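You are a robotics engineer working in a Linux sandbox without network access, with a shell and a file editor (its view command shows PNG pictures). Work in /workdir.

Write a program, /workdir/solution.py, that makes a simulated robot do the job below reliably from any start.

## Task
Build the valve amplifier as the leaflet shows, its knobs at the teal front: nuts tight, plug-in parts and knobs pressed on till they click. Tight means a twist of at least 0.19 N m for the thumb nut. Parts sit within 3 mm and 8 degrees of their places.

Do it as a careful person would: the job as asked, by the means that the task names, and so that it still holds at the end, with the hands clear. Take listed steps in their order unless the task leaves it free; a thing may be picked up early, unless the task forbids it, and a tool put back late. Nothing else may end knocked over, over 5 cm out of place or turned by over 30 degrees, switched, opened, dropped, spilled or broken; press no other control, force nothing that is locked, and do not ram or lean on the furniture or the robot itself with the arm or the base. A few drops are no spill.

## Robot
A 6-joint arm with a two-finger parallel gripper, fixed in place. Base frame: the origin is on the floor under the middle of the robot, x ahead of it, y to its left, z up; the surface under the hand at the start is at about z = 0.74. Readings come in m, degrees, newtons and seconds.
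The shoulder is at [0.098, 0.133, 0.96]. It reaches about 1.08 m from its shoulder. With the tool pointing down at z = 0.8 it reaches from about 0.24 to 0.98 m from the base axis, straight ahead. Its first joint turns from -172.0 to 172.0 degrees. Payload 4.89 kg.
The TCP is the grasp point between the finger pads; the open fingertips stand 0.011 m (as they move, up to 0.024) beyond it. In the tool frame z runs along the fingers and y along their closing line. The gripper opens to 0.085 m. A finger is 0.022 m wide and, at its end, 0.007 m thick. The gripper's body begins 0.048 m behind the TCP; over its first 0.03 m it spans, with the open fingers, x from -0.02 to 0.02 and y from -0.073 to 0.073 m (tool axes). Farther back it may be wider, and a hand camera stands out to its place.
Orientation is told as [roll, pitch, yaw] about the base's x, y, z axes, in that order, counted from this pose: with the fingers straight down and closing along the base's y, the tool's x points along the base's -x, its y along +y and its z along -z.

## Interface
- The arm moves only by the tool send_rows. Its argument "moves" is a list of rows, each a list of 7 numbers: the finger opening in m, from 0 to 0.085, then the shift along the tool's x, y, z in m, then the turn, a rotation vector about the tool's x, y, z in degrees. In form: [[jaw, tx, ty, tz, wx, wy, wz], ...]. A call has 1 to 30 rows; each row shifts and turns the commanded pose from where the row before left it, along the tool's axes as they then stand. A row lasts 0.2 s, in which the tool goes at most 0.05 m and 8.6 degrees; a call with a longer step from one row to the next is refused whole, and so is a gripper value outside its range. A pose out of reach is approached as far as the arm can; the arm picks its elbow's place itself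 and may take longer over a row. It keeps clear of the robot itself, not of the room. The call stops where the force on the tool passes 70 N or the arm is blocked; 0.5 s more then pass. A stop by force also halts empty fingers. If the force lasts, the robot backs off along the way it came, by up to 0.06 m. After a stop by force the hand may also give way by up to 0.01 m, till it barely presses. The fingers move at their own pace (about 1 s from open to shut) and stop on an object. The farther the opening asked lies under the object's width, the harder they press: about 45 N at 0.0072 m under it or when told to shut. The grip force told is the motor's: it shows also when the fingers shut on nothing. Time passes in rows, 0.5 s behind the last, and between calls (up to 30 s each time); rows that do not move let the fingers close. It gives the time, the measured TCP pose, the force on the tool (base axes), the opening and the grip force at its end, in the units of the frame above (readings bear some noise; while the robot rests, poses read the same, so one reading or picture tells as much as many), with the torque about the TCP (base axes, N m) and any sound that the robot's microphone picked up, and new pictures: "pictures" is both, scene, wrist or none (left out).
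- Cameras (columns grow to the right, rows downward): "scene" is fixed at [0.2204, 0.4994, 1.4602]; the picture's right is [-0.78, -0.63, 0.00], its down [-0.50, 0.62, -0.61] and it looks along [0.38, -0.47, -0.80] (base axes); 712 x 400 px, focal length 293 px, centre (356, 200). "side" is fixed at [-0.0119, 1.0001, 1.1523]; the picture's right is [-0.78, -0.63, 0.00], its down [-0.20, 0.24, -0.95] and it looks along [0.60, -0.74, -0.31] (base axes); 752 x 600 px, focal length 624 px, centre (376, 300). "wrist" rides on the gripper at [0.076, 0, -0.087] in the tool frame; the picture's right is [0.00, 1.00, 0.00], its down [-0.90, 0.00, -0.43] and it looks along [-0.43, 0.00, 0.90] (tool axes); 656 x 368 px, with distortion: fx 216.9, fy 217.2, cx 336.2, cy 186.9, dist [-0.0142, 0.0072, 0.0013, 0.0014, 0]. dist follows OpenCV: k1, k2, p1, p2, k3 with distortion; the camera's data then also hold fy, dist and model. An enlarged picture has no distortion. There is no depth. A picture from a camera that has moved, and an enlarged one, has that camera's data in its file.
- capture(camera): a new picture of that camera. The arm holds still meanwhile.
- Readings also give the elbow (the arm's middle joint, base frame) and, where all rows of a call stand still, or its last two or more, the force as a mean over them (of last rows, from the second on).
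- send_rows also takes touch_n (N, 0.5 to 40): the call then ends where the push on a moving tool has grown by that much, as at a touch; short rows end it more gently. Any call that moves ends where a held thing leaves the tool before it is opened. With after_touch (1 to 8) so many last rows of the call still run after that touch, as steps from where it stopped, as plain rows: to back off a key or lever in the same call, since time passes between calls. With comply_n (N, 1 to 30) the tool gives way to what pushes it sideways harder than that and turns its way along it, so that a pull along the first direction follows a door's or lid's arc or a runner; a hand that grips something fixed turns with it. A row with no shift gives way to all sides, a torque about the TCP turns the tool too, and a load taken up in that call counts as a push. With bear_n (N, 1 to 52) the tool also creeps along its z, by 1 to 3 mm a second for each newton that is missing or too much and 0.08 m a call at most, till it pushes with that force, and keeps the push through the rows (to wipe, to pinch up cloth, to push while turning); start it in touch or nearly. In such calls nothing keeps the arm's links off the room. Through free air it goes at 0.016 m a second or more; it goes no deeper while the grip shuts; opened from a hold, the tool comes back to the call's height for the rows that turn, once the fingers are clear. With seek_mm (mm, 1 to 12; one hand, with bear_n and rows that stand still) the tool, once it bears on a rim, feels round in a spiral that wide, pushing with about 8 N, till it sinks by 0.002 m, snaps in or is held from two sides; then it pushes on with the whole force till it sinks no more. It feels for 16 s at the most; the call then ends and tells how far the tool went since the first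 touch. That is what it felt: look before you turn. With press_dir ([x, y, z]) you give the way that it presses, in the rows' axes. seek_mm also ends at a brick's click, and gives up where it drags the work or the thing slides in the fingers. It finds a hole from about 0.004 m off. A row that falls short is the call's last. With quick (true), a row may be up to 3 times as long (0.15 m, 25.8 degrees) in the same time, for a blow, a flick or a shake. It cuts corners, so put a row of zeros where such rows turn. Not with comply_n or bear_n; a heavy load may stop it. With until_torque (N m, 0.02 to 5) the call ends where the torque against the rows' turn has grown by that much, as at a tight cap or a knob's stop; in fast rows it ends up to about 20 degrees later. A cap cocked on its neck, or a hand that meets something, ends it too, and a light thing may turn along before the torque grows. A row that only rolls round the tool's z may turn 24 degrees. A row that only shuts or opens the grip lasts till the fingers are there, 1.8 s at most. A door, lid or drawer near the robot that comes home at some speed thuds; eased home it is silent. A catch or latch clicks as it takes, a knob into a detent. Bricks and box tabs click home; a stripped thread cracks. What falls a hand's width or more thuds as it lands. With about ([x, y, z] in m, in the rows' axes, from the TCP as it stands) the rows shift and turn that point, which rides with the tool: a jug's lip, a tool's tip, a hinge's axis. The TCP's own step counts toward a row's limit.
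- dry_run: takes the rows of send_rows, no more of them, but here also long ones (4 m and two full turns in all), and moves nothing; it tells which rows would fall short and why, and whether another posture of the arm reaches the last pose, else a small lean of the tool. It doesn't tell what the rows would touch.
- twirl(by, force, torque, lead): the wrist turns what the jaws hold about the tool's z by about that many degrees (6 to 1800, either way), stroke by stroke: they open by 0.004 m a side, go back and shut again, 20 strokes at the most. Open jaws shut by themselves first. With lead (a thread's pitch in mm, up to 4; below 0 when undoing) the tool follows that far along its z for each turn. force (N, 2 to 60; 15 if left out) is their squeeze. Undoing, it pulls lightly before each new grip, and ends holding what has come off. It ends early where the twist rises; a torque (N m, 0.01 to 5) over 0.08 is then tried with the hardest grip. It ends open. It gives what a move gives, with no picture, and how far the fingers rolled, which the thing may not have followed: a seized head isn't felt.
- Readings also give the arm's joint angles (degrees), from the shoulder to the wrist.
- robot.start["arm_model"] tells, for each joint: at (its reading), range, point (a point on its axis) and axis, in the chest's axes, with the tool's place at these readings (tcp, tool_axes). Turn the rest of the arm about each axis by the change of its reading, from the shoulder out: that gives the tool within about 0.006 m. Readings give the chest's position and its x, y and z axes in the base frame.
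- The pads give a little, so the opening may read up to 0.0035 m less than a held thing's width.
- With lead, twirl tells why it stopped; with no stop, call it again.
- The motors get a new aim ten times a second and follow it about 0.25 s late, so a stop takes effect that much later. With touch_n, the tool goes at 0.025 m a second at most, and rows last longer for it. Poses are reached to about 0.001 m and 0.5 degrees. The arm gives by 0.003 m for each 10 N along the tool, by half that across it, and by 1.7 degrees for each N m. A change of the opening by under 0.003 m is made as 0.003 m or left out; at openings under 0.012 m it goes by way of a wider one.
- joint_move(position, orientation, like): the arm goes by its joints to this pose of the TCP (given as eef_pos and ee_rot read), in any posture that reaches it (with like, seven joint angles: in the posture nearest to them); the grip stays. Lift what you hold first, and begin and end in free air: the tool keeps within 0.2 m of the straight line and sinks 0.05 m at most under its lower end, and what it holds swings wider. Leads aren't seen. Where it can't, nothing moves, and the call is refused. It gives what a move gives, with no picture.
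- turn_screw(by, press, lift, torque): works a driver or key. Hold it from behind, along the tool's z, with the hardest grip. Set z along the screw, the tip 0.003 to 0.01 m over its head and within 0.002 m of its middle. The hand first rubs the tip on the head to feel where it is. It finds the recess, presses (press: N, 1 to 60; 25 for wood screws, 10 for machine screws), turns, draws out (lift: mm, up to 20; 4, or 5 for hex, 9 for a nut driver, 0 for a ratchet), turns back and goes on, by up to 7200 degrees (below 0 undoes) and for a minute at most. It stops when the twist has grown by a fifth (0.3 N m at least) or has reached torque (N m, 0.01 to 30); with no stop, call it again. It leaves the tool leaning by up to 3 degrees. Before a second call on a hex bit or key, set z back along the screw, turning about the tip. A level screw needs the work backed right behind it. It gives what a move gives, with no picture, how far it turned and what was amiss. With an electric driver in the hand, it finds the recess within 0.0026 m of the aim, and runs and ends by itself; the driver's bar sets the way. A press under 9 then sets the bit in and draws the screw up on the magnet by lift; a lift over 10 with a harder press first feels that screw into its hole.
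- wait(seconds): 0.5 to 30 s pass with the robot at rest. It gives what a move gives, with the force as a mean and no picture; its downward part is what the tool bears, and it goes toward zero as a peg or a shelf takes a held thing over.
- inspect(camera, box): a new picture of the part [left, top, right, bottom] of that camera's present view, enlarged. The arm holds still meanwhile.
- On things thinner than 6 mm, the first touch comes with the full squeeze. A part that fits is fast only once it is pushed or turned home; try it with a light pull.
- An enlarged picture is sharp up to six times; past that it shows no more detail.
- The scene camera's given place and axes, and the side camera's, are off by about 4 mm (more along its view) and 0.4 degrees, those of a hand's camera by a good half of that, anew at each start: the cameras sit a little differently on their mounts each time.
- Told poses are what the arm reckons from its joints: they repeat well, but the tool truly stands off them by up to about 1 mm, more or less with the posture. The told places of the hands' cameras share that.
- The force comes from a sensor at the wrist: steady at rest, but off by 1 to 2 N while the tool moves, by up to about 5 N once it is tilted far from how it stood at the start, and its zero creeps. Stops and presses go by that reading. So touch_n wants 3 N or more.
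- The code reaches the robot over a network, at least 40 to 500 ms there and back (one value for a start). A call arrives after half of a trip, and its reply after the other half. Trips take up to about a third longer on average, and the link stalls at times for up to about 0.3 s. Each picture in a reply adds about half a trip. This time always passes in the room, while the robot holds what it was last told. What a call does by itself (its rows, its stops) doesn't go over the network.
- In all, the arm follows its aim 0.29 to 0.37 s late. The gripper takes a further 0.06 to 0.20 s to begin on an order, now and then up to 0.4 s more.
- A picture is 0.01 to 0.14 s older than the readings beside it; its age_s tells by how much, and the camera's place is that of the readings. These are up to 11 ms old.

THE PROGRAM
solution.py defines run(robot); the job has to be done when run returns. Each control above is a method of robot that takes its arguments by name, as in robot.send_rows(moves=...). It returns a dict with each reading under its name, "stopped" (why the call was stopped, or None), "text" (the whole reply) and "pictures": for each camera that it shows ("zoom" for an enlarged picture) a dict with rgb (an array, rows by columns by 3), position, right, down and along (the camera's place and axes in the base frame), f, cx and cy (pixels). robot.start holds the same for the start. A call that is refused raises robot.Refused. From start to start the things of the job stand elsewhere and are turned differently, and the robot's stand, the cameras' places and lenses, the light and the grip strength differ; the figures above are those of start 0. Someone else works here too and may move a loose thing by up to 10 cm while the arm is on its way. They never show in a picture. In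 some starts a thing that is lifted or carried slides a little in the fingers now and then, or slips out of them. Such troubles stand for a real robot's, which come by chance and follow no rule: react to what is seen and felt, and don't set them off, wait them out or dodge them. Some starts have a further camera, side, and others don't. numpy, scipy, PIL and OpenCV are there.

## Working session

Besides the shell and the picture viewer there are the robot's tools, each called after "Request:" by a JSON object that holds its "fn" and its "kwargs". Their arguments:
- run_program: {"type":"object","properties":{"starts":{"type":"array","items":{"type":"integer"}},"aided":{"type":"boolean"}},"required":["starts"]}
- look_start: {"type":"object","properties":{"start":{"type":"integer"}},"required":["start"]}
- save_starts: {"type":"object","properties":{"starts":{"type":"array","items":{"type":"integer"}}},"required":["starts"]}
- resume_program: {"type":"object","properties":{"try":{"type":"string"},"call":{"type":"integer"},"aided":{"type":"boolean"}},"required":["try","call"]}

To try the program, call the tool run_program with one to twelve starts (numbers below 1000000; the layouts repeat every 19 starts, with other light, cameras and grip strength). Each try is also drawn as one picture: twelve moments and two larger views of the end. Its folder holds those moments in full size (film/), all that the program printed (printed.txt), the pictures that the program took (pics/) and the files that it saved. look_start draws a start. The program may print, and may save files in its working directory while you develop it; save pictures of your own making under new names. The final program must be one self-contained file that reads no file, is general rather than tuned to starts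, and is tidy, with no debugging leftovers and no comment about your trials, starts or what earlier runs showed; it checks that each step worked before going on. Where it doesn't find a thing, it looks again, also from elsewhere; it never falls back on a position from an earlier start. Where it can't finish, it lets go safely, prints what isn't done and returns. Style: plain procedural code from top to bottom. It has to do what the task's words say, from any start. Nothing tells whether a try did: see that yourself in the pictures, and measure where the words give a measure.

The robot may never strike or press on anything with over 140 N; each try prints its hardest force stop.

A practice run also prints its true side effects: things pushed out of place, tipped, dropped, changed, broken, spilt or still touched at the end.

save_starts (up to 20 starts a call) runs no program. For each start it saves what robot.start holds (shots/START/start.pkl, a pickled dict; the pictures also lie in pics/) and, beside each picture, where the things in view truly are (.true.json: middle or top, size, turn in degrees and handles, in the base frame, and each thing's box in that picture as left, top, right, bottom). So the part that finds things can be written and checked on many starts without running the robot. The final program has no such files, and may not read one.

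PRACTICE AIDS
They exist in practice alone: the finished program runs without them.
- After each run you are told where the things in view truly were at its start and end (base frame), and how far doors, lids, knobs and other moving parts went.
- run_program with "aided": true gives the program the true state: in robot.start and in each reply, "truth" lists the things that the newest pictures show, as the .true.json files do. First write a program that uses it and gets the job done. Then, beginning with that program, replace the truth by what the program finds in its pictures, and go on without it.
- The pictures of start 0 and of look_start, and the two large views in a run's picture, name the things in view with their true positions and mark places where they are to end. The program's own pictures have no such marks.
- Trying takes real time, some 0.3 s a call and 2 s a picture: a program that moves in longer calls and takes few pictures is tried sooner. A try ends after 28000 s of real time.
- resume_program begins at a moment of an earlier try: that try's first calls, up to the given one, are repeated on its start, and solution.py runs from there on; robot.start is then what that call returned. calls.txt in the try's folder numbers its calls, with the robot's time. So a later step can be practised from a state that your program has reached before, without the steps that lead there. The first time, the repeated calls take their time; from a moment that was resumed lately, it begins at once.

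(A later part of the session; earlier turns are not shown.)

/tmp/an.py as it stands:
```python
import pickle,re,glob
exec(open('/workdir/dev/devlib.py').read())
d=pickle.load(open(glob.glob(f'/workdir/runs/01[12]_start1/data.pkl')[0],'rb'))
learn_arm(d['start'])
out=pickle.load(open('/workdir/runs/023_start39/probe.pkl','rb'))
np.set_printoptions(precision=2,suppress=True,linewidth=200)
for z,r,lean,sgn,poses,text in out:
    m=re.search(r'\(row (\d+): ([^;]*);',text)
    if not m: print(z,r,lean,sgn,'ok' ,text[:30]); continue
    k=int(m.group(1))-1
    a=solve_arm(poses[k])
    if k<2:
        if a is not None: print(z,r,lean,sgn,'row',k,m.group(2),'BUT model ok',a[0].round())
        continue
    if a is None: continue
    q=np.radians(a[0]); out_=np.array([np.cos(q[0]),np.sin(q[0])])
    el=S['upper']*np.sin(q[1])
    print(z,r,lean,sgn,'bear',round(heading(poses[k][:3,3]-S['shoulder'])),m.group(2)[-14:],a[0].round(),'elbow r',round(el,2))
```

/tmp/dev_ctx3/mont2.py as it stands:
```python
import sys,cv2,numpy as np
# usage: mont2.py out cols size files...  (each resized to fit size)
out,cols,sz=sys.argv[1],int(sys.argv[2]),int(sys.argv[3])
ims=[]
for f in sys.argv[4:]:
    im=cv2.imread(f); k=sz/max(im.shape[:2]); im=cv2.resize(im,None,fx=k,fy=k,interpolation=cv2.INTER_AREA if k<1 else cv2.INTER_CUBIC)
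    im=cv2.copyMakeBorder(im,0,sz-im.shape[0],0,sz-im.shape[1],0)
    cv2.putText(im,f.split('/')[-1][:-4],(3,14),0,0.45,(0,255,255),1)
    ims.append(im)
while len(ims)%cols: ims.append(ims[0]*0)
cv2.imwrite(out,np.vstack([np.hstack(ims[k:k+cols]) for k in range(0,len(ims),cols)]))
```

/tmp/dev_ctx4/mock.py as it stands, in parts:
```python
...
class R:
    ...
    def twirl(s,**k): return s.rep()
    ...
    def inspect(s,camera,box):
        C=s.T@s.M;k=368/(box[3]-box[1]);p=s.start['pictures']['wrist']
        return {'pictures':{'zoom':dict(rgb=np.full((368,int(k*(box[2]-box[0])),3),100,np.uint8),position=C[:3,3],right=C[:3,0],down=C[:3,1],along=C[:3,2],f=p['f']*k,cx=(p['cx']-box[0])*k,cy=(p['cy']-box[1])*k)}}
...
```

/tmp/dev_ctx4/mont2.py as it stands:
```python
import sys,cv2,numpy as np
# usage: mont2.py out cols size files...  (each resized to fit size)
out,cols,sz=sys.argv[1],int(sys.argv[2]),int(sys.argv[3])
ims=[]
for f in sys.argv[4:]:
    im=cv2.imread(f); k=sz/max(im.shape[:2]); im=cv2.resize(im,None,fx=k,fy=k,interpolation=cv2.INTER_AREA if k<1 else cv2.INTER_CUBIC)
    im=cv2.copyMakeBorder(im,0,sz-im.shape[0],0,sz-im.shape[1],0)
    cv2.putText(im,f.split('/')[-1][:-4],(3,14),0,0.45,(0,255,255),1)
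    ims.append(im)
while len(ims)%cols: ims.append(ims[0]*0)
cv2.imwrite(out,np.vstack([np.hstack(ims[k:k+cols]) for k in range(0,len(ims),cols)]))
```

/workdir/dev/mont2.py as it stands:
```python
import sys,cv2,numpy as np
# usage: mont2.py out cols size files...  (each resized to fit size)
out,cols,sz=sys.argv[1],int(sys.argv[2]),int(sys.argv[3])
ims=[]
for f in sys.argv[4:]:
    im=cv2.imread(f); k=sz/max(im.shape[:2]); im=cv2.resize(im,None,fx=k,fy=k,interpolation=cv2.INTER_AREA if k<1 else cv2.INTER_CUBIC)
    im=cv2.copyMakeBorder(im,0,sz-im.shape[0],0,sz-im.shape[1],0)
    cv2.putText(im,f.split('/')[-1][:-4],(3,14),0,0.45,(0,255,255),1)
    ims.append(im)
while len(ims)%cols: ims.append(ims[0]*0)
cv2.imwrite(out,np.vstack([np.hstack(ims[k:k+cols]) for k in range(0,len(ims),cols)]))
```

View /workdir/runs/023_start39/film.png

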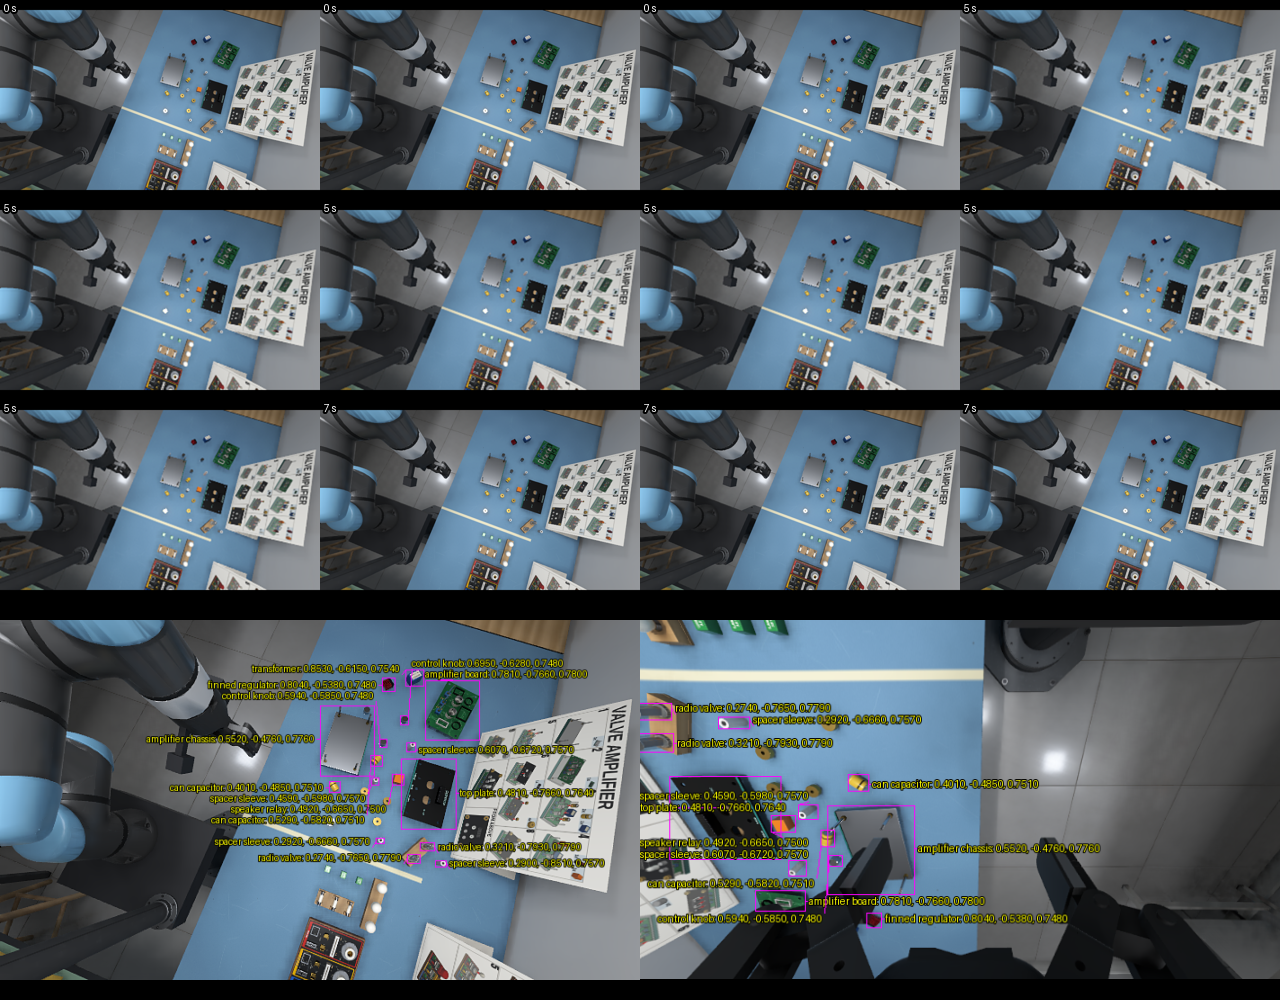

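Request:
{"fn": "run_program", "kwargs": {"starts": [42,0,12]}}

```text
start 42: the program ran to its end; ended at 16 s after 108 calls; force stops 0; side effects: none; picture: runs/024_start42/film.png
truly, at the start (base frame, m): amplifier chassis middle [0.486, 0.464, 0.776], turned -49.0 degrees; amplifier board middle [0.444, 0.742, 0.78], turned -43.0 degrees; top plate middle [0.607, 0.568, 0.764], turned -48.0 degrees; spacer sleeve middle [0.702, 0.399, 0.757], turned 156.0 degrees; spacer sleeve middle [0.683, 0.287, 0.757], turned -30.0 degrees; spacer sleeve middle [0.371, 0.364, 0.757], turned -62.0 degrees; spacer sleeve middle [0.647, 0.15, 0.757], turned 50.0 degrees; transformer middle [0.203, 0.729, 0.754], turned -131.0 degrees; speaker relay middle [0.157, 0.597, 0.75], turned -18.0 degrees; finned regulator middle [0.313, 0.663, 0.748], turned 79.0 degrees; can capacitor middle [0.196, 0.518, 0.751], turned -97.0 degrees; can capacitor middle [0.255, 0.361, 0.751], turned 125.0 degrees; radio valve middle [0.73, 0.436, 0.779], turned -33.0 degrees; radio valve middle [0.775, 0.407, 0.779], turned -33.0 degrees; control knob middle [0.249, 0.51, 0.748], turned -45.0 degrees; control knob middle [0.313, 0.464, 0.748], turned -22.0 degrees
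truly, at the end (base frame, m): amplifier chassis middle [0.486, 0.464, 0.776], turned -49.0 degrees; amplifier board middle [0.444, 0.742, 0.78], turned -43.0 degrees; top plate middle [0.607, 0.568, 0.764], turned -48.0 degrees; spacer sleeve middle [0.702, 0.399, 0.757], turned 156.0 degrees; spacer sleeve middle [0.683, 0.287, 0.757], turned -30.0 degrees; spacer sleeve middle [0.371, 0.364, 0.757], turned -62.0 degrees; spacer sleeve middle [0.647, 0.15, 0.757], turned 50.0 degrees; transformer middle [0.203, 0.729, 0.754], turned -131.0 degrees; speaker relay middle [0.157, 0.597, 0.75], turned -18.0 degrees; finned regulator middle [0.313, 0.663, 0.748], turned 79.0 degrees; can capacitor middle [0.196, 0.518, 0.751], turned -97.0 degrees; can capacitor middle [0.255, 0.361, 0.751], turned 125.0 degrees; radio valve middle [0.73, 0.436, 0.779], turned -33.0 degrees; radio valve middle [0.775, 0.407, 0.779], turned -33.0 degrees; control knob middle [0.249, 0.51, 0.748], turned -45.0 degrees; control knob middle [0.313, 0.464, 0.748], turned -22.0 degrees
would fall short: row 19, 20, 21, 22, 23, 24, 25, 26, 27, 28, 29 (row 19: the arm would meet the robot's body; short by 0.016 m and 2.0 degrees; no clear posture reaches the last pose from here)

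start 0: the program ran to its end; ended at 15 s after 108 calls; force stops 0; side effects: none; picture: runs/024_start0/film.png
truly, at the start (base frame, m): amplifier chassis middle [0.574, 0.376, 0.776], turned 90.0 degrees; amplifier board middle [0.797, 0.591, 0.78], turned -88.0 degrees; top plate middle [0.798, 0.335, 0.764], turned -91.0 degrees; spacer sleeve middle [0.45, 0.247, 0.757], turned 169.0 degrees; spacer sleeve middle [0.45, 0.086, 0.757], turned 165.0 degrees; spacer sleeve middle [0.764, 0.061, 0.757], turned -166.0 degrees; spacer sleeve middle [0.683, 0.308, 0.757], turned -131.0 degrees; transformer middle [0.551, 0.662, 0.754], turned -90.0 degrees; speaker relay middle [0.744, 0.464, 0.75], turned 85.0 degrees; finned regulator middle [0.436, 0.504, 0.748], turned 168.0 degrees; can capacitor middle [0.423, 0.414, 0.751], turned 148.0 degrees; can capacitor middle [0.622, 0.674, 0.751], turned -84.0 degrees; radio valve middle [0.725, 0.189, 0.779], turned -69.0 degrees; radio valve middle [0.745, 0.139, 0.779], turned -69.0 degrees; control knob middle [0.665, 0.543, 0.748], turned -57.0 degrees; control knob middle [0.535, 0.509, 0.748], turned -81.0 degrees
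truly, at the end (base frame, m): amplifier chassis middle [0.574, 0.376, 0.776], turned 90.0 degrees; amplifier board middle [0.797, 0.591, 0.78], turned -88.0 degrees; top plate middle [0.798, 0.335, 0.764], turned -91.0 degrees; spacer sleeve middle [0.45, 0.247, 0.757], turned 169.0 degrees; spacer sleeve middle [0.45, 0.086, 0.757], turned 165.0 degrees; spacer sleeve middle [0.764, 0.061, 0.757], turned -166.0 degrees; spacer sleeve middle [0.683, 0.308, 0.757], turned -131.0 degrees; transformer middle [0.551, 0.662, 0.754], turned -90.0 degrees; speaker relay middle [0.744, 0.464, 0.75], turned 85.0 degrees; finned regulator middle [0.436, 0.504, 0.748], turned 168.0 degrees; can capacitor middle [0.423, 0.414, 0.751], turned 148.0 degrees; can capacitor middle [0.622, 0.674, 0.751], turned -84.0 degrees; radio valve middle [0.725, 0.189, 0.779], turned -69.0 degrees; radio valve middle [0.745, 0.139, 0.779], turned -69.0 degrees; control knob middle [0.665, 0.543, 0.748], turned -57.0 degrees; control knob middle [0.535, 0.509, 0.748], turned -81.0 degrees
would fall short: row 19, 20, 21, 22, 23, 24, 25, 26, 27, 28, 29 (row 19: the arm would meet the robot's body; short by 0.016 m and 2.0 degrees; no clear posture reaches the last pose from here)

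start 12: the program ran to its end; ended at 6 s after 108 calls; force stops 0; side effects: none; picture: runs/024_start12/film.png
truly, at the start (base frame, m): amplifier chassis middle [0.556, 0.39, 0.776], turned -90.0 degrees; amplifier board middle [0.735, 0.572, 0.78], turned -90.0 degrees; top plate middle [0.723, 0.349, 0.764], turned -98.0 degrees; spacer sleeve middle [0.351, 0.388, 0.757], turned -61.0 degrees; spacer sleeve middle [0.556, 0.112, 0.757], turned 72.0 degrees; spacer sleeve middle [0.424, 0.353, 0.757], turned 74.0 degrees; spacer sleeve middle [0.413, 0.23, 0.757], turned 174.0 degrees; transformer middle [0.43, 0.446, 0.754], turned 9.0 degrees; speaker relay middle [0.526, 0.624, 0.75], turned -142.0 degrees; finned regulator middle [0.64, 0.725, 0.748], turned 108.0 degrees; can capacitor middle [0.413, 0.525, 0.751], turned -14.0 degrees; can capacitor middle [0.454, 0.306, 0.751], turned -85.0 degrees; radio valve middle [0.739, 0.142, 0.779], turned -121.0 degrees; radio valve middle [0.711, 0.095, 0.779], turned -121.0 degrees; control knob middle [0.465, 0.517, 0.748], turned -65.0 degrees; control knob middle [0.609, 0.521, 0.748], turned -90.0 degrees
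truly, at the end (base frame, m): amplifier chassis middle [0.556, 0.39, 0.776], turned -90.0 degrees; amplifier board middle [0.735, 0.572, 0.78], turned -90.0 degrees; top plate middle [0.723, 0.349, 0.764], turned -98.0 degrees; spacer sleeve middle [0.351, 0.388, 0.757], turned -61.0 degrees; spacer sleeve middle [0.556, 0.112, 0.757], turned 72.0 degrees; spacer sleeve middle [0.424, 0.353, 0.757], turned 74.0 degrees; spacer sleeve middle [0.413, 0.23, 0.757], turned 174.0 degrees; transformer middle [0.43, 0.446, 0.754], turned 9.0 degrees; speaker relay middle [0.526, 0.624, 0.75], turned -142.0 degrees; finned regulator middle [0.64, 0.725, 0.748], turned 108.0 degrees; can capacitor middle [0.413, 0.525, 0.751], turned -14.0 degrees; can capacitor middle [0.454, 0.306, 0.751], turned -85.0 degrees; radio valve middle [0.739, 0.142, 0.779], turned -121.0 degrees; radio valve middle [0.711, 0.095, 0.779], turned -121.0 degrees; control knob middle [0.465, 0.517, 0.748], turned -65.0 degrees; control knob middle [0.609, 0.521, 0.748], turned -90.0 degrees
would fall short: row 19, 20, 21, 22, 23, 24, 25, 26, 27, 28, 29 (row 19: the arm would meet the robot's body; short by 0.016 m and 2.0 degrees; no clear posture reaches the last pose from here)
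```

```bash
cd /workdir; for s in 42 0 12; do sed "s#023_start39#024_start$s#" /tmp/an.py > /tmp/an2.py; python3 /tmp/an2.py > /tmp/an_$s.txt; done; python3 /tmp/an.py > /tmp/an_39.txt; for s in 42 0 12; do diff /tmp/an_39.txt /tmp/an_$s.txt | wc -l; done; diff /tmp/an_39.txt /tmp/an_0.txt | head -20
```

```text
60
34
18
2a3
> 0.77 0.3 0 1 ok every row is in reach
10a12
> 0.77 0.45 35 1 ok every row is in reach
29c31
< 0.9 0.3 0 -1 bear -86 e robot's body [-113.  -22.  145.  123.   90.  -27.] elbow r -0.16
---
> 0.9 0.3 0 -1 bear -86 e robot's body [-112.  -22.  145.  123.   90.  -26.] elbow r -0.16
38a41
> 0.9 0.45 35 1 ok every row is in reach
40c43
< 0.9 0.55 -35 1 bear 138 e robot's body [127.  34.  80.  79.  96.  -9.] elbow r 0.24
---
> 0.9 0.55 -35 1 bear 138 e robot's body [127.  34.  80.  79.  96.  -9.] elbow r 0.23
48c51
< 0.9 0.7 0 1 bear 138 e robot's body [127.  34.  82. 116.  90. -11.] elbow r 0.23
---
> 0.9 0.7 0 1 bear 138 e robot's body [127.  34.  83. 116.  90. -11.] elbow r 0.23
57c60
< 1.08 0.3 0 -1 bear -86 e robot's body [-113.  -32.  122.   90.   90.  -27.] elbow r -0.22
```

```bash
cd /workdir; for s in 38 43 40; do echo == $s; grep -n "plan nut" -A 22 runs/022_start$s/log.txt | grep -E "plan nut|shut|lower|press|twirl|trouble| nut |grip" | cut -c1-230 | head -42; done
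```

```text
== 38
170:   668 c324 plan nut True <0.0 0.0 27.6|46.6 -173.9 -0.0> <618.6 295.5 800.9|0.0 -0.0 -0.4>
171-   674 c326 confirm nut 0.81 0.95 [-0.89 -0.82 0.0000]
172-   680 c329 shut nut 24.80 24.40 31.80 [0.40 0.10 1.50]
175-   687 c335 grip nut 0.88 0.87 [0.03 0.03 0.07] [-0.0116 0.26 0.0000]
176-   691 c337 lower 6.99 [-0.10 0.20 -0.10] True
177-   721 c338 twirl 450.00 None <-0.1 -0.2 -6.2|0.3 0.3 89.5> 37.20
178-   758 c341 twirl 450.00 None <-0.1 0.1 0.7|0.1 0.5 89.8> 36.00
179-   794 c344 twirl 450.00 None <-0.2 -0.4 0.7|0.4 0.5 90.2> 36.00
180-   830 c347 twirl 450.00 None <-0.0 -0.0 0.8|0.3 0.4 89.7> 37.20
181-   866 c350 twirl 450.00 None <-0.1 -0.5 0.6|0.3 0.3 90.4> 37.20
182-   872 c353    ! twirl {'stopped': 'the twist at the wrist rose to the torque asked for'}
183-   899 c353 twirl 171.00 the twist at the wrist rose to the torque asked for <0.2 -0.5 0.8|-0.0 0.0 15.1> 36.40
184-   902 c356 nut 0.80 <0.3 -0.4 0.9|0.1 0.1 -0.0>
186:   904 c357 plan nut True <0.0 0.0 27.6|0.0 180.0 0.0> <620.4 457.4 800.9|0.0 -0.0 44.6>
187-   907 c359 confirm nut 0.85 0.95 [-0.93 -0.33 0.0000]
188-   913 c362 shut nut 24.80 24.40 31.60 [0.20 0.40 1.10]
191-   920 c368 grip nut 0.94 0.93 [-0.30 0.0067 0.49] [-0.0165 -0.14 0.0004]
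192-   924 c370 lower 6.69 [0.00 0.20 1.30] True
193-   955 c371 twirl 450.00 None <0.1 -0.2 -4.5|0.1 0.2 89.9> 37.90
194-   991 c374 twirl 450.00 None <0.2 -0.4 1.4|0.1 0.1 89.9> 37.60
195-  1027 c377 twirl 450.00 None <-0.1 -0.2 1.5|0.3 0.2 90.1> 37.60
196-  1063 c380 twirl 450.00 None <0.1 1.0 0.9|0.9 -0.0 89.8> 36.70
197-  1068 c383    ! twirl {'stopped': 'the twist at the wrist rose to the torque asked for'}
198-  1096 c383 twirl 295.00 the twist at the wrist rose to the torque asked for <0.3 -0.2 0.4|-0.1 -0.1 74.7> 37.60
199-  1101 c386 nut 0.83 <0.0 -0.2 0.5|0.2 -0.3 0.0>
201:  1103 c387 plan nut True <0.0 0.0 27.6|23.5 -178.5 -0.0> <523.3 296.1 800.9|0.0 -0.0 14.6>
202-  1107 c389 confirm nut 0.88 0.95 [-1.01 -0.11 0.0000]
203-  1113 c392 shut nut 24.80 24.40 31.30 [-0.20 0.50 0.20]
206-  1119 c398 grip nut 0.93 0.93 [0.12 0.0145 -0.16] [-0.0080 0.19 -0.0008]
207-  1123 c400 lower 7.49 [0.20 -1.10 -0.90] True
208-  1123 c401    ! twirl {'stopped': 'the grip shut on nothing'}
209-  1145 c401 twirl 160.00 the grip shut on nothing <0.5 -0.4 -4.8|0.2 -0.1 -20.0> 0.00
210-  1200 c404 twirl 450.00 None <1.1 -1.0 -0.3|0.5 0.4 91.5> 12.70
211-  1245 c407 twirl 450.00 None <0.5 -1.0 0.0|0.5 -0.1 92.1> 12.70
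212-  1291 c410 twirl 450.00 None <1.0 -0.9 0.2|0.2 -0.2 90.2> 12.70
213-  1337 c413 twirl 450.00 None <0.7 0.8 -0.2|-0.0 0.5 91.8> 12.70
214-  1383 c416 twirl 450.00 None <0.1 -1.0 -0.3|0.6 -0.3 91.0> 12.70
215-  1430 c419 twirl 450.00 None <1.0 -0.7 -0.4|0.1 -0.1 90.6> 12.70
216-  1474 c422 twirl 450.00 None <1.4 0.1 -0.9|-0.3 0.7 89.7> 12.70
217-  1520 c425 twirl 450.00 None <1.4 -0.3 0.4|0.6 0.4 91.1> 12.70
218-  1565 c428 twirl 450.00 None <1.7 0.3 0.8|-0.1 -0.2 91.0> 12.70
219-  1611 c431 twirl 450.00 None <1.9 0.3 0.0|0.5 0.1 91.4> 12.70
== 43
207:   772 c368 plan nut True <0.0 0.0 27.6|127.3 -127.3 -0.0> <409.1 403.2 802.0|0.0 -0.0 -47.4>
208-   777 c370 confirm nut 0.91 0.95 [-0.43 -0.42 -0.0000]
209-   783 c373 shut nut 24.50 24.40 30.70 [0.80 -0.20 1.20]
212-   789 c379 grip nut 0.96 0.96 [-0.03 0.0011 0.05] [-0.0105 -0.04 0.0000]
213-   793 c381 lower 5.72 [0.20 -0.50 1.00] True
214-   824 c382 twirl 450.00 None <0.8 0.3 -3.1|-0.0 -0.5 90.2> 37.20
215-   861 c385 twirl 450.00 None <0.4 0.5 -0.0|-0.3 0.5 89.9> 36.00
216-   897 c388 twirl 450.00 None <0.6 0.2 0.7|-0.4 -0.3 89.8> 36.00
217-   933 c391 twirl 450.00 None <0.6 0.3 0.4|-0.4 0.1 90.0> 37.20
218-   938 c394    ! twirl {'stopped': 'the twist at the wrist rose to the torque asked for'}
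219-   976 c394 twirl 341.00 the twist at the wrist rose to the torque asked for <0.5 0.4 1.2|0.1 0.5 -9.1> 36.30
220-   979 c397 nut 0.85 <-0.4 -0.1 0.0|0.5 -0.4 -0.0>
222:   981 c398 plan nut True <0.0 0.0 27.6|23.5 -178.5 -0.0> <399.2 242.6 802.0|-0.0 -0.0 26.2>
223-   985 c400 confirm nut 0.92 0.95 [-0.14 -0.79 0.0000]
224-   990 c403 shut nut 24.80 24.40 30.20 [0.70 -0.50 0.20]
227-   997 c409 grip nut 0.97 0.97 [0.11 -0.0067 -0.13] [0.0096 0.18 0.0010]
228-  1000 c411 lower 5.22 [2.00 0.20 -2.40] True
229-  1031 c412 twirl 450.00 None <0.5 0.3 -4.6|-0.2 -0.0 90.1> 38.10
230-  1068 c415 twirl 450.00 None <0.4 -0.3 2.0|0.3 0.4 89.9> 37.50
231-  1104 c418 twirl 450.00 None <0.5 0.3 0.6|0.0 0.1 89.9> 38.10
232-  1140 c421 twirl 450.00 None <0.6 0.1 1.5|-0.5 0.5 90.0> 38.10
233-  1177 c424 twirl 450.00 None <0.4 0.2 1.4|0.7 0.0 90.2> 38.10
234-  1182 c427    ! twirl {'stopped': 'the twist at the wrist rose to the torque asked for'}
235-  1199 c427 twirl 102.00 the twist at the wrist rose to the torque asked for <0.8 0.4 0.9|-0.2 -0.0 84.7> 37.50
236-  1204 c430 nut 0.91 <0.0 0.2 -0.2|-0.1 -0.5 0.0>
238:  1206 c431 plan nut True <0.0 0.0 27.6|23.5 -178.5 -0.0> <505.1 398.2 802.0|-0.0 -0.0 26.5>
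239-  1209 c433 confirm nut 0.89 0.95 [-0.23 -0.35 0.0000]
240-  1215 c436 shut nut 24.80 24.40 30.50 [0.30 -0.40 0.70]
243-  1222 c442 grip nut 0.95 0.93 [-0.19 -0.0162 0.27] [0.05 -0.18 0.0003]
244-  1226 c444 lower 5.82 [1.10 2.60 -1.40] True
245-  1226 c445    ! twirl {'stopped': 'the grip shut on nothing'}
246-  1248 c445 twirl 160.00 the grip shut on nothing <0.8 0.7 -4.7|0.3 -0.0 -19.7> 0.00
247-  1302 c448 twirl 450.00 None <0.4 0.5 -0.1|-0.0 -0.2 91.6> 12.70
248-  1307 c451    ! twirl {'stopped': 'it turns too hard, or the strokes slip, at about 0.09 N m'}
249-  1335 c451 twirl 217.00 it turns too hard, or the strokes slip, at about 0.09 N m <-0.2 1.2 -0.1|0.1 0.1 73.0> 12.70
250-  1339 c454    ! twirl {'stopped': 'it turns too hard, or the strokes slip, at about 0.10 N m'}
251-  1366 c454 twirl 165.00 it turns too hard, or the strokes slip, at about 0.10 N m <0.0 1.6 0.4|-0.1 -0.4 -1.0> 12.70
252-  1410 c457 twirl 450.00 None <-0.2 1.7 -0.2|-0.0 0.2 92.3> 12.70
253-  1467 c460 twirl 450.00 None <0.2 2.3 -0.6|-0.3 -0.0 91.6> 12.70
254-  1523 c463 twirl 450.00 None <-0.0 1.7 -0.0|0.5 0.0 93.8> 12.70
255-  1528 c466    ! twirl {'stopped': 'it turns too hard, or the strokes slip, at about 0.11 N m'}
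256-  1578 c466 twirl 356.00 it turns too hard, or the strokes slip, at about 0.11 N m <0.4 1.5 -0.2|-0.2 0.3 36.3> 12.70
== 40
178:   698 c342 plan nut True <0.0 0.0 27.6|23.5 -178.5 -0.0> <498.5 239.5 801.3|-0.0 0.0 14.2>
179-   701 c344 confirm nut 0.92 0.95 [-0.43 0.92 0.0000]
180-   707 c347 shut nut 24.80 24.40 38.30 [-0.30 0.20 0.30]
183-   714 c353 grip nut 0.94 0.94 [0.10 0.0174 -0.14] [0.0163 0.19 0.0002]
184-   718 c355 lower 6.32 [-0.20 -0.40 -0.70] True
185-   750 c356 twirl 450.00 None <0.1 -0.1 -3.4|0.2 -0.3 89.5> 37.60
186-   786 c359 twirl 450.00 None <-0.1 -0.8 0.8|0.4 -0.4 90.2> 37.60
187-   824 c362 twirl 450.00 None <0.2 -0.3 0.7|-0.2 -0.4 89.9> 37.60
188-   861 c365 twirl 450.00 None <0.0 0.2 0.5|-0.0 -0.6 90.1> 37.60
189-   866 c368    ! twirl {'stopped': 'the twist at the wrist rose to the torque asked for'}
190-   896 c368 twirl 310.00 the twist at the wrist rose to the torque asked for <-0.1 -0.1 0.9|0.4 0.3 132.5> 37.60
191-   902 c371 nut 0.87 <-0.2 0.2 0.6|0.3 -0.3 0.0>
193:   904 c372 plan nut True <0.0 0.0 27.6|23.5 -178.5 -0.0> <639.0 156.5 801.3|-0.0 0.0 -0.6>
194-   907 c374 confirm nut 0.91 0.95 [-0.70 0.88 0.0000]
195-   913 c377 shut nut 24.00 24.40 38.10 [-0.20 0.00 0.30]
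198-   920 c383 grip nut 0.94 0.95 [-0.0173 -0.0040 0.08] [0.08 0.22 0.0017]
199-   924 c385 lower 6.32 [0.10 0.40 0.40] True
200-   955 c386 twirl 450.00 None <0.3 -0.6 -3.6|-0.4 0.3 89.5> 36.40
201-   992 c389 twirl 450.00 None <0.3 -0.6 0.3|0.4 0.8 89.8> 36.00
202-  1029 c392 twirl 450.00 None <0.3 -0.9 1.3|0.2 0.3 89.6> 36.00
203-  1066 c395 twirl 450.00 None <0.3 -0.7 1.7|-0.1 -0.3 89.9> 37.20
204-  1071 c398    ! twirl {'stopped': 'the twist at the wrist rose to the torque asked for'}
205-  1099 c398 twirl 282.00 the twist at the wrist rose to the torque asked for <0.4 -0.5 0.9|0.0 0.0 65.7> 36.40
206-  1103 c401 nut 0.87 <-0.1 -0.3 0.3|0.5 -0.3 0.0>
208:  1106 c402 plan nut True <0.0 0.0 27.6|0.0 180.0 0.0> <548.0 321.6 801.3|-0.0 0.0 29.5>
209-  1109 c404 confirm nut 0.88 0.95 [-0.17 0.64 0.0000]
210-  1115 c407 shut nut 24.80 24.40 38.10 [-0.10 1.10 0.30]
213-  1123 c413 grip nut 0.94 0.93 [-0.05 -0.03 0.16] [0.0100 0.17 0.0000]
214-  1127 c415 lower 6.12 [-0.30 0.00 0.30] True
215-  1158 c416 twirl 450.00 None <0.8 0.2 -4.0|-0.1 0.5 89.6> 37.60
216-  1195 c419 twirl 450.00 None <0.6 -0.8 0.8|0.1 0.6 89.7> 37.60
217-  1232 c422 twirl 450.00 None <0.7 -0.5 1.3|0.5 0.2 89.7> 37.60
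218-  1269 c425 twirl 450.00 None <1.0 -0.3 0.8|0.2 0.1 89.6> 37.60
219-  1274 c428    ! twirl {'stopped': 'the twist at the wrist rose to the torque asked for'}
220-  1314 c428 twirl 378.00 the twist at the wrist rose to the torque asked for <1.2 -0.1 0.4|0.4 -0.4 -14.4> 37.20
221-  1317 c431 nut 0.93 <-0.0 0.3 0.4|0.1 -0.1 0.0>
223:  1319 c432 plan nut True <0.0 0.0 27.6|0.0 180.0 0.0> <687.7 239.2 801.3|0.0 0.0 14.4>
224-  1323 c434 confirm nut 0.89 0.95 [-0.17 0.87 0.0000]
225-  1329 c437 shut nut 24.00 24.40 37.70 [0.10 0.30 0.40]
228-  1336 c443 grip nut 0.92 0.94 [-0.07 -0.0186 0.18] [0.04 0.06 0.0005]
229-  1340 c445 lower 6.42 [0.30 -2.10 -3.20] True
230-  1372 c446 twirl 450.00 None <0.3 -0.6 -5.9|-0.5 0.3 90.0> 37.20
```

```bash
cd /workdir; sed -n 395,404p runs/022_start38/calls.txt | cut -c1-250; cat > solution.py <<'E'
def run(robot):
    def show(r): print({k:r[k] for k in r if k in ('clock','eef_pos','ee_rot','contact_force','ft_torque','width','grip_force','stopped','heard','fingers rolled','strokes')})
    show(robot.start)
    robot.inspect(camera='wrist',box=[260,150,420,300])
    r=robot.twirl(by=150,force=15,torque=0.26,lead=0.9); print(r['text'])
    robot.inspect(camera='wrist',box=[260,150,420,300])
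    r=robot.twirl(by=150,force=15,torque=0.26,lead=0.9); show(r)
    robot.inspect(camera='wrist',box=[260,150,420,300])
E
```

```text
395 1117.4 s send_rows
396 1117.6 s inspect
397 1119.2 s send_rows
398 1119.5 s inspect
399 1120.8 s send_rows
400 1123.3 s send_rows
401 1145.2 s twirl
402 1146.9 s send_rows
403 1148.4 s send_rows
404 1199.8 s twirl
```

Request:
{"fn": "resume_program", "kwargs": {"try": "022_start38", "call": 400}}

```text
start 38: the program ran to its end; ended at 1157 s after 5 calls; force stops 0; side effects: none; picture: runs/025_start38/film.png
truly, at the start (base frame, m): amplifier chassis middle [0.574, 0.376, 0.776], turned 90.0 degrees; amplifier board middle [0.797, 0.591, 0.78], turned -88.0 degrees; top plate middle [0.798, 0.335, 0.764], turned -91.0 degrees; spacer sleeve middle [0.45, 0.246, 0.757], turned 169.0 degrees; spacer sleeve middle [0.45, 0.086, 0.757], turned 165.0 degrees; spacer sleeve middle [0.764, 0.061, 0.757], turned -166.0 degrees; spacer sleeve middle [0.683, 0.308, 0.757], turned -131.0 degrees; transformer middle [0.551, 0.662, 0.754], turned -90.0 degrees; speaker relay middle [0.745, 0.464, 0.75], turned 85.0 degrees; finned regulator middle [0.437, 0.504, 0.748], turned 168.0 degrees; can capacitor middle [0.424, 0.414, 0.751], turned 148.0 degrees; can capacitor middle [0.622, 0.673, 0.751], turned -84.0 degrees; radio valve middle [0.726, 0.189, 0.779], turned -69.0 degrees; radio valve middle [0.745, 0.138, 0.779], turned -69.0 degrees; control knob middle [0.665, 0.543, 0.748], turned -57.0 degrees; control knob middle [0.535, 0.509, 0.748], turned -81.0 degrees
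truly, at the end (base frame, m): amplifier chassis middle [0.574, 0.376, 0.776], turned 90.0 degrees; amplifier board middle [0.571, 0.377, 0.789], turned 90.0 degrees; top plate middle [0.572, 0.377, 0.809], turned 89.0 degrees; spacer sleeve middle [0.62, 0.457, 0.782], turned -176.0 degrees; spacer sleeve middle [0.524, 0.296, 0.782], turned -179.0 degrees; spacer sleeve middle [0.525, 0.458, 0.782], turned -137.0 degrees; spacer sleeve middle [0.619, 0.295, 0.782], turned 171.0 degrees; transformer middle [0.534, 0.377, 0.779], turned 90.0 degrees; speaker relay middle [0.58, 0.312, 0.778], turned 90.0 degrees; finned regulator middle [0.581, 0.442, 0.78], turned -90.0 degrees; can capacitor middle [0.538, 0.327, 0.78], turned 167.0 degrees; can capacitor middle [0.539, 0.427, 0.78], turned -78.0 degrees; radio valve middle [0.726, 0.189, 0.779], turned -69.0 degrees; radio valve middle [0.745, 0.138, 0.779], turned -69.0 degrees; control knob middle [0.665, 0.543, 0.748], turned -57.0 degrees; control knob middle [0.535, 0.509, 0.748], turned -81.0 degrees
{'stopped': "stopped in row 9: the force on the tool changed by as much as was asked; the commanded pose now lies on the row's line, as far along as the tool got", 'clock': 1123.3, 'eef_pos': [0.5237, 0.2961, 0.8364], 'ee_rot': [-0.4, 0.1, 29.6], 'contact_force': [0.2, -1.1, -0.9], 'ft_torque': [-0.15, -0.02, 0.01], 'width': 0.0248, 'grip_force': 31.5}
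clock: 1132.2
eef_pos: [0.5232, 0.2964, 0.838]
ee_rot: [-0.3, -0.2, -120.3]
contact_force: [0.2, 0.7, -0.2]
mean force: [0.18, 0.76, -0.33]
ft_torque: [-0.08, 0.03, 0.0]
width: 0.0376
grip_force: 0.0
joint angles: [18.5, 21.5, 0.0, 113.1, 134.2, 89.9, 138.8]
elbow: [0.2052, 0.056, 1.3561]
chest position: [0.0001, 0.0001, 0.9599]
chest axes: [[1.0, 0.0, 0.0], [0.0, 1.0, 0.0], [0.0, 0.0, 1.0]]
fingers rolled: 150.0
strokes: 2
{'stopped': None, 'clock': 1156.7, 'eef_pos': [0.5236, 0.2959, 0.838], 'ee_rot': [-0.1, 0.0, -90.3], 'contact_force': [0.1, 0.7, 0.1], 'ft_torque': [-0.08, 0.03, 0.02], 'width': 0.0376, 'grip_force': 0.1, 'fingers rolled': 150.0, 'strokes': 3}
```

```bash
cd /workdir; ls runs/025_start38/pics | tail -8; python3 dev/mont2.py /tmp/m.png 3 420 $(ls runs/025_start38/pics/*zoom.png | tail -3)
```

```text
451_zoom.json
451_zoom.png
453_zoom.json
453_zoom.png
456_zoom.json
456_zoom.png
```

View /tmp/m.png

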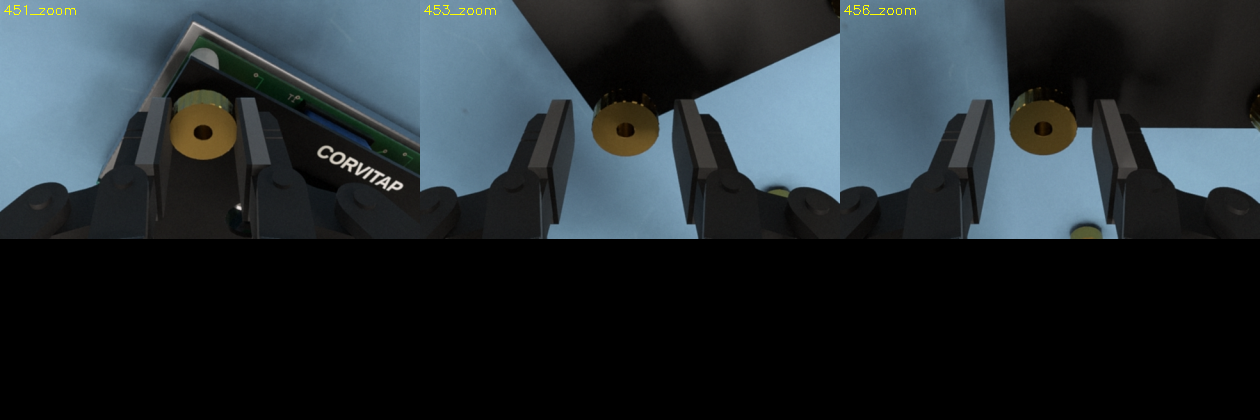

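```bash
cd /workdir; cat > solution.py <<'E'
def run(robot):
    def show(r): print({k:r[k] for k in r if k in ('clock','eef_pos','ee_rot','contact_force','width','stopped','heard','fingers rolled','strokes')})
    r=robot.twirl(by=450,force=15,torque=0.26,lead=0.9); show(r)
    robot.inspect(camera='wrist',box=[260,150,420,300])
E
```

```text
(no output)
```

Request:
{"fn": "resume_program", "kwargs": {"try": "022_start38", "call": 400}}

```text
start 38: the program ran to its end; ended at 1155 s after 2 calls; force stops 0; side effects: none; picture: runs/026_start38/film.png
truly, at the start (base frame, m): amplifier chassis middle [0.574, 0.376, 0.776], turned 90.0 degrees; amplifier board middle [0.797, 0.591, 0.78], turned -88.0 degrees; top plate middle [0.798, 0.335, 0.764], turned -91.0 degrees; spacer sleeve middle [0.45, 0.246, 0.757], turned 169.0 degrees; spacer sleeve middle [0.45, 0.086, 0.757], turned 165.0 degrees; spacer sleeve middle [0.764, 0.061, 0.757], turned -166.0 degrees; spacer sleeve middle [0.683, 0.308, 0.757], turned -131.0 degrees; transformer middle [0.551, 0.662, 0.754], turned -90.0 degrees; speaker relay middle [0.745, 0.464, 0.75], turned 85.0 degrees; finned regulator middle [0.437, 0.504, 0.748], turned 168.0 degrees; can capacitor middle [0.424, 0.414, 0.751], turned 148.0 degrees; can capacitor middle [0.622, 0.673, 0.751], turned -84.0 degrees; radio valve middle [0.726, 0.189, 0.779], turned -69.0 degrees; radio valve middle [0.745, 0.138, 0.779], turned -69.0 degrees; control knob middle [0.665, 0.543, 0.748], turned -57.0 degrees; control knob middle [0.535, 0.509, 0.748], turned -81.0 degrees
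truly, at the end (base frame, m): amplifier chassis middle [0.574, 0.376, 0.776], turned 90.0 degrees; amplifier board middle [0.571, 0.377, 0.789], turned 90.0 degrees; top plate middle [0.572, 0.377, 0.809], turned 89.0 degrees; spacer sleeve middle [0.62, 0.457, 0.782], turned -176.0 degrees; spacer sleeve middle [0.524, 0.296, 0.782], turned -179.0 degrees; spacer sleeve middle [0.525, 0.458, 0.782], turned -137.0 degrees; transformer middle [0.534, 0.377, 0.779], turned 90.0 degrees; finned regulator middle [0.581, 0.442, 0.78], turned -90.0 degrees; can capacitor middle [0.538, 0.327, 0.78], turned 167.0 degrees; can capacitor middle [0.539, 0.427, 0.78], turned -78.0 degrees; radio valve middle [0.726, 0.189, 0.779], turned -69.0 degrees; radio valve middle [0.745, 0.138, 0.779], turned -69.0 degrees; control knob middle [0.665, 0.543, 0.748], turned -57.0 degrees; control knob middle [0.535, 0.509, 0.748], turned -81.0 degrees; control knob middle [0.608, 0.507, 0.748], turned -65.0 degrees; thumb nut middle [0.621, 0.457, 0.808], turned 46.0 degrees
{'stopped': None, 'clock': 1154.0, 'eef_pos': [0.5235, 0.2961, 0.8371], 'ee_rot': [-0.3, 0.2, -60.4], 'contact_force': [0.2, 0.5, -0.1], 'width': 0.0372, 'fingers rolled': 450.0, 'strokes': 4}
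```

```bash
cd /workdir; for s in 43 38; do grep -v "twirl" runs/022_start$s/log.txt | tail -32 | cut -c1-170 | uniq -f2 | head -22; done
```

```text
   979 c397 nut 0.85 <-0.4 -0.1 0.0|0.5 -0.4 -0.0>
   981 c398 DONE nut
   981 c398 plan nut True <0.0 0.0 27.6|23.5 -178.5 -0.0> <399.2 242.6 802.0|-0.0 -0.0 26.2>
   985 c400 confirm nut 0.92 0.95 [-0.14 -0.79 0.0000]
   990 c403 shut nut 24.80 24.40 30.20 [0.70 -0.50 0.20]
   990 c404 held 0.98 [0.03 -0.0136 -0.19] [0.63 -0.52 0.0042]
   995 c407 deck 0.85 <-0.0 -0.2 -0.0|0.0 0.0 0.3>
   997 c409 grip nut 0.97 0.97 [0.11 -0.0067 -0.13] [0.0096 0.18 0.0010]
  1000 c411 lower 5.22 [2.00 0.20 -2.40] True
  1204 c430 nut 0.91 <0.0 0.2 -0.2|-0.1 -0.5 0.0>
  1206 c431 DONE nut
  1206 c431 plan nut True <0.0 0.0 27.6|23.5 -178.5 -0.0> <505.1 398.2 802.0|-0.0 -0.0 26.5>
  1209 c433 confirm nut 0.89 0.95 [-0.23 -0.35 0.0000]
  1215 c436 shut nut 24.80 24.40 30.50 [0.30 -0.40 0.70]
  1215 c437 held 0.95 [0.16 -0.0016 -0.24] [0.30 -0.62 0.0014]
  1220 c440 deck 0.88 <0.2 0.5 -0.0|0.0 -0.0 -0.7>
  1222 c442 grip nut 0.95 0.93 [-0.19 -0.0162 0.27] [0.05 -0.18 0.0003]
  1226 c444 lower 5.82 [1.10 2.60 -1.40] True
  1755 c481 trouble the nut did not run down tight
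  1767 c490 found nut 0.93 <766.6 345.5 753.2|-63.8 72.6 63.8>
  1767 c490 trouble the nut cannot be gripped where it lies
  1784 c501 cpu 65.74
  1688 c448 confirm nut 0.91 0.95 [-0.82 -0.36 -0.0000]
  1695 c451 shut nut 24.40 24.40 31.70 [0.90 -0.10 0.40]
  1695 c452 held 0.93 [0.40 0.20 0.22] [0.27 -0.23 -0.0011]
  1701 c455 deck 0.90 <-0.9 1.2 -0.0|-0.0 0.0 -0.9>
  1703 c457 grip nut 0.95 0.96 [0.25 0.0106 -0.40] [0.0079 0.08 -0.0001]
  1707 c459 lower 6.99 [1.10 -0.20 1.00] True
  1894 c475 nut 0.82 <0.4 -0.5 0.4|0.4 0.3 0.0>
  1896 c476 DONE nut
  1896 c476 plan nut False <-17.5 0.0 6.8|69.3 69.3 69.3> <656.7 134.8 752.1|-110.4 29.6 110.4>
  1902 c478 confirm nut 0.29 0.19 [0.04 -5.17 -0.0000]
  1902 c478 trouble the nut is not where it was
  1916 c487 found nut 0.96 <618.8 279.7 815.2|0.9 91.9 -0.9>
  1916 c487 trouble the nut cannot be gripped where it lies
  1922 c491    ! send_rows {'out of reach, approached as far as the arm can': 'row 1 (row 1: joint 3 at its end (1 is at the shoulder); short by 0.011 m and 0.0 degrees)'
  1923 c491 trouble the arm fell short of its aim
  1923 c492    ! send_rows {'out of reach, approached as far as the arm can': 'row 1 (row 1: joint 3 at its end (1 is at the shoulder); short by 0.006 m and 0.0 degrees)'
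  1924 c492 trouble the arm fell short of its aim
  1924 c493    ! send_rows {'out of reach, approached as far as the arm can': 'row 1 (row 1: joint 3 at its end (1 is at the shoulder); short by 0.006 m and 0.0 degrees)'
  1926 c493 trouble the arm fell short of its aim
  1926 c494    ! send_rows {'out of reach, approached as far as the arm can': 'row 1 (row 1: joint 3 at its end (1 is at the shoulder); short by 0.006 m and 0.0 degrees)'
  1927 c494 trouble the arm fell short of its aim
  1927 c495    ! send_rows {'out of reach, approached as far as the arm can': 'row 1 (row 1: joint 3 at its end (1 is at the shoulder); short by 0.006 m and 0.0 degrees)'
```

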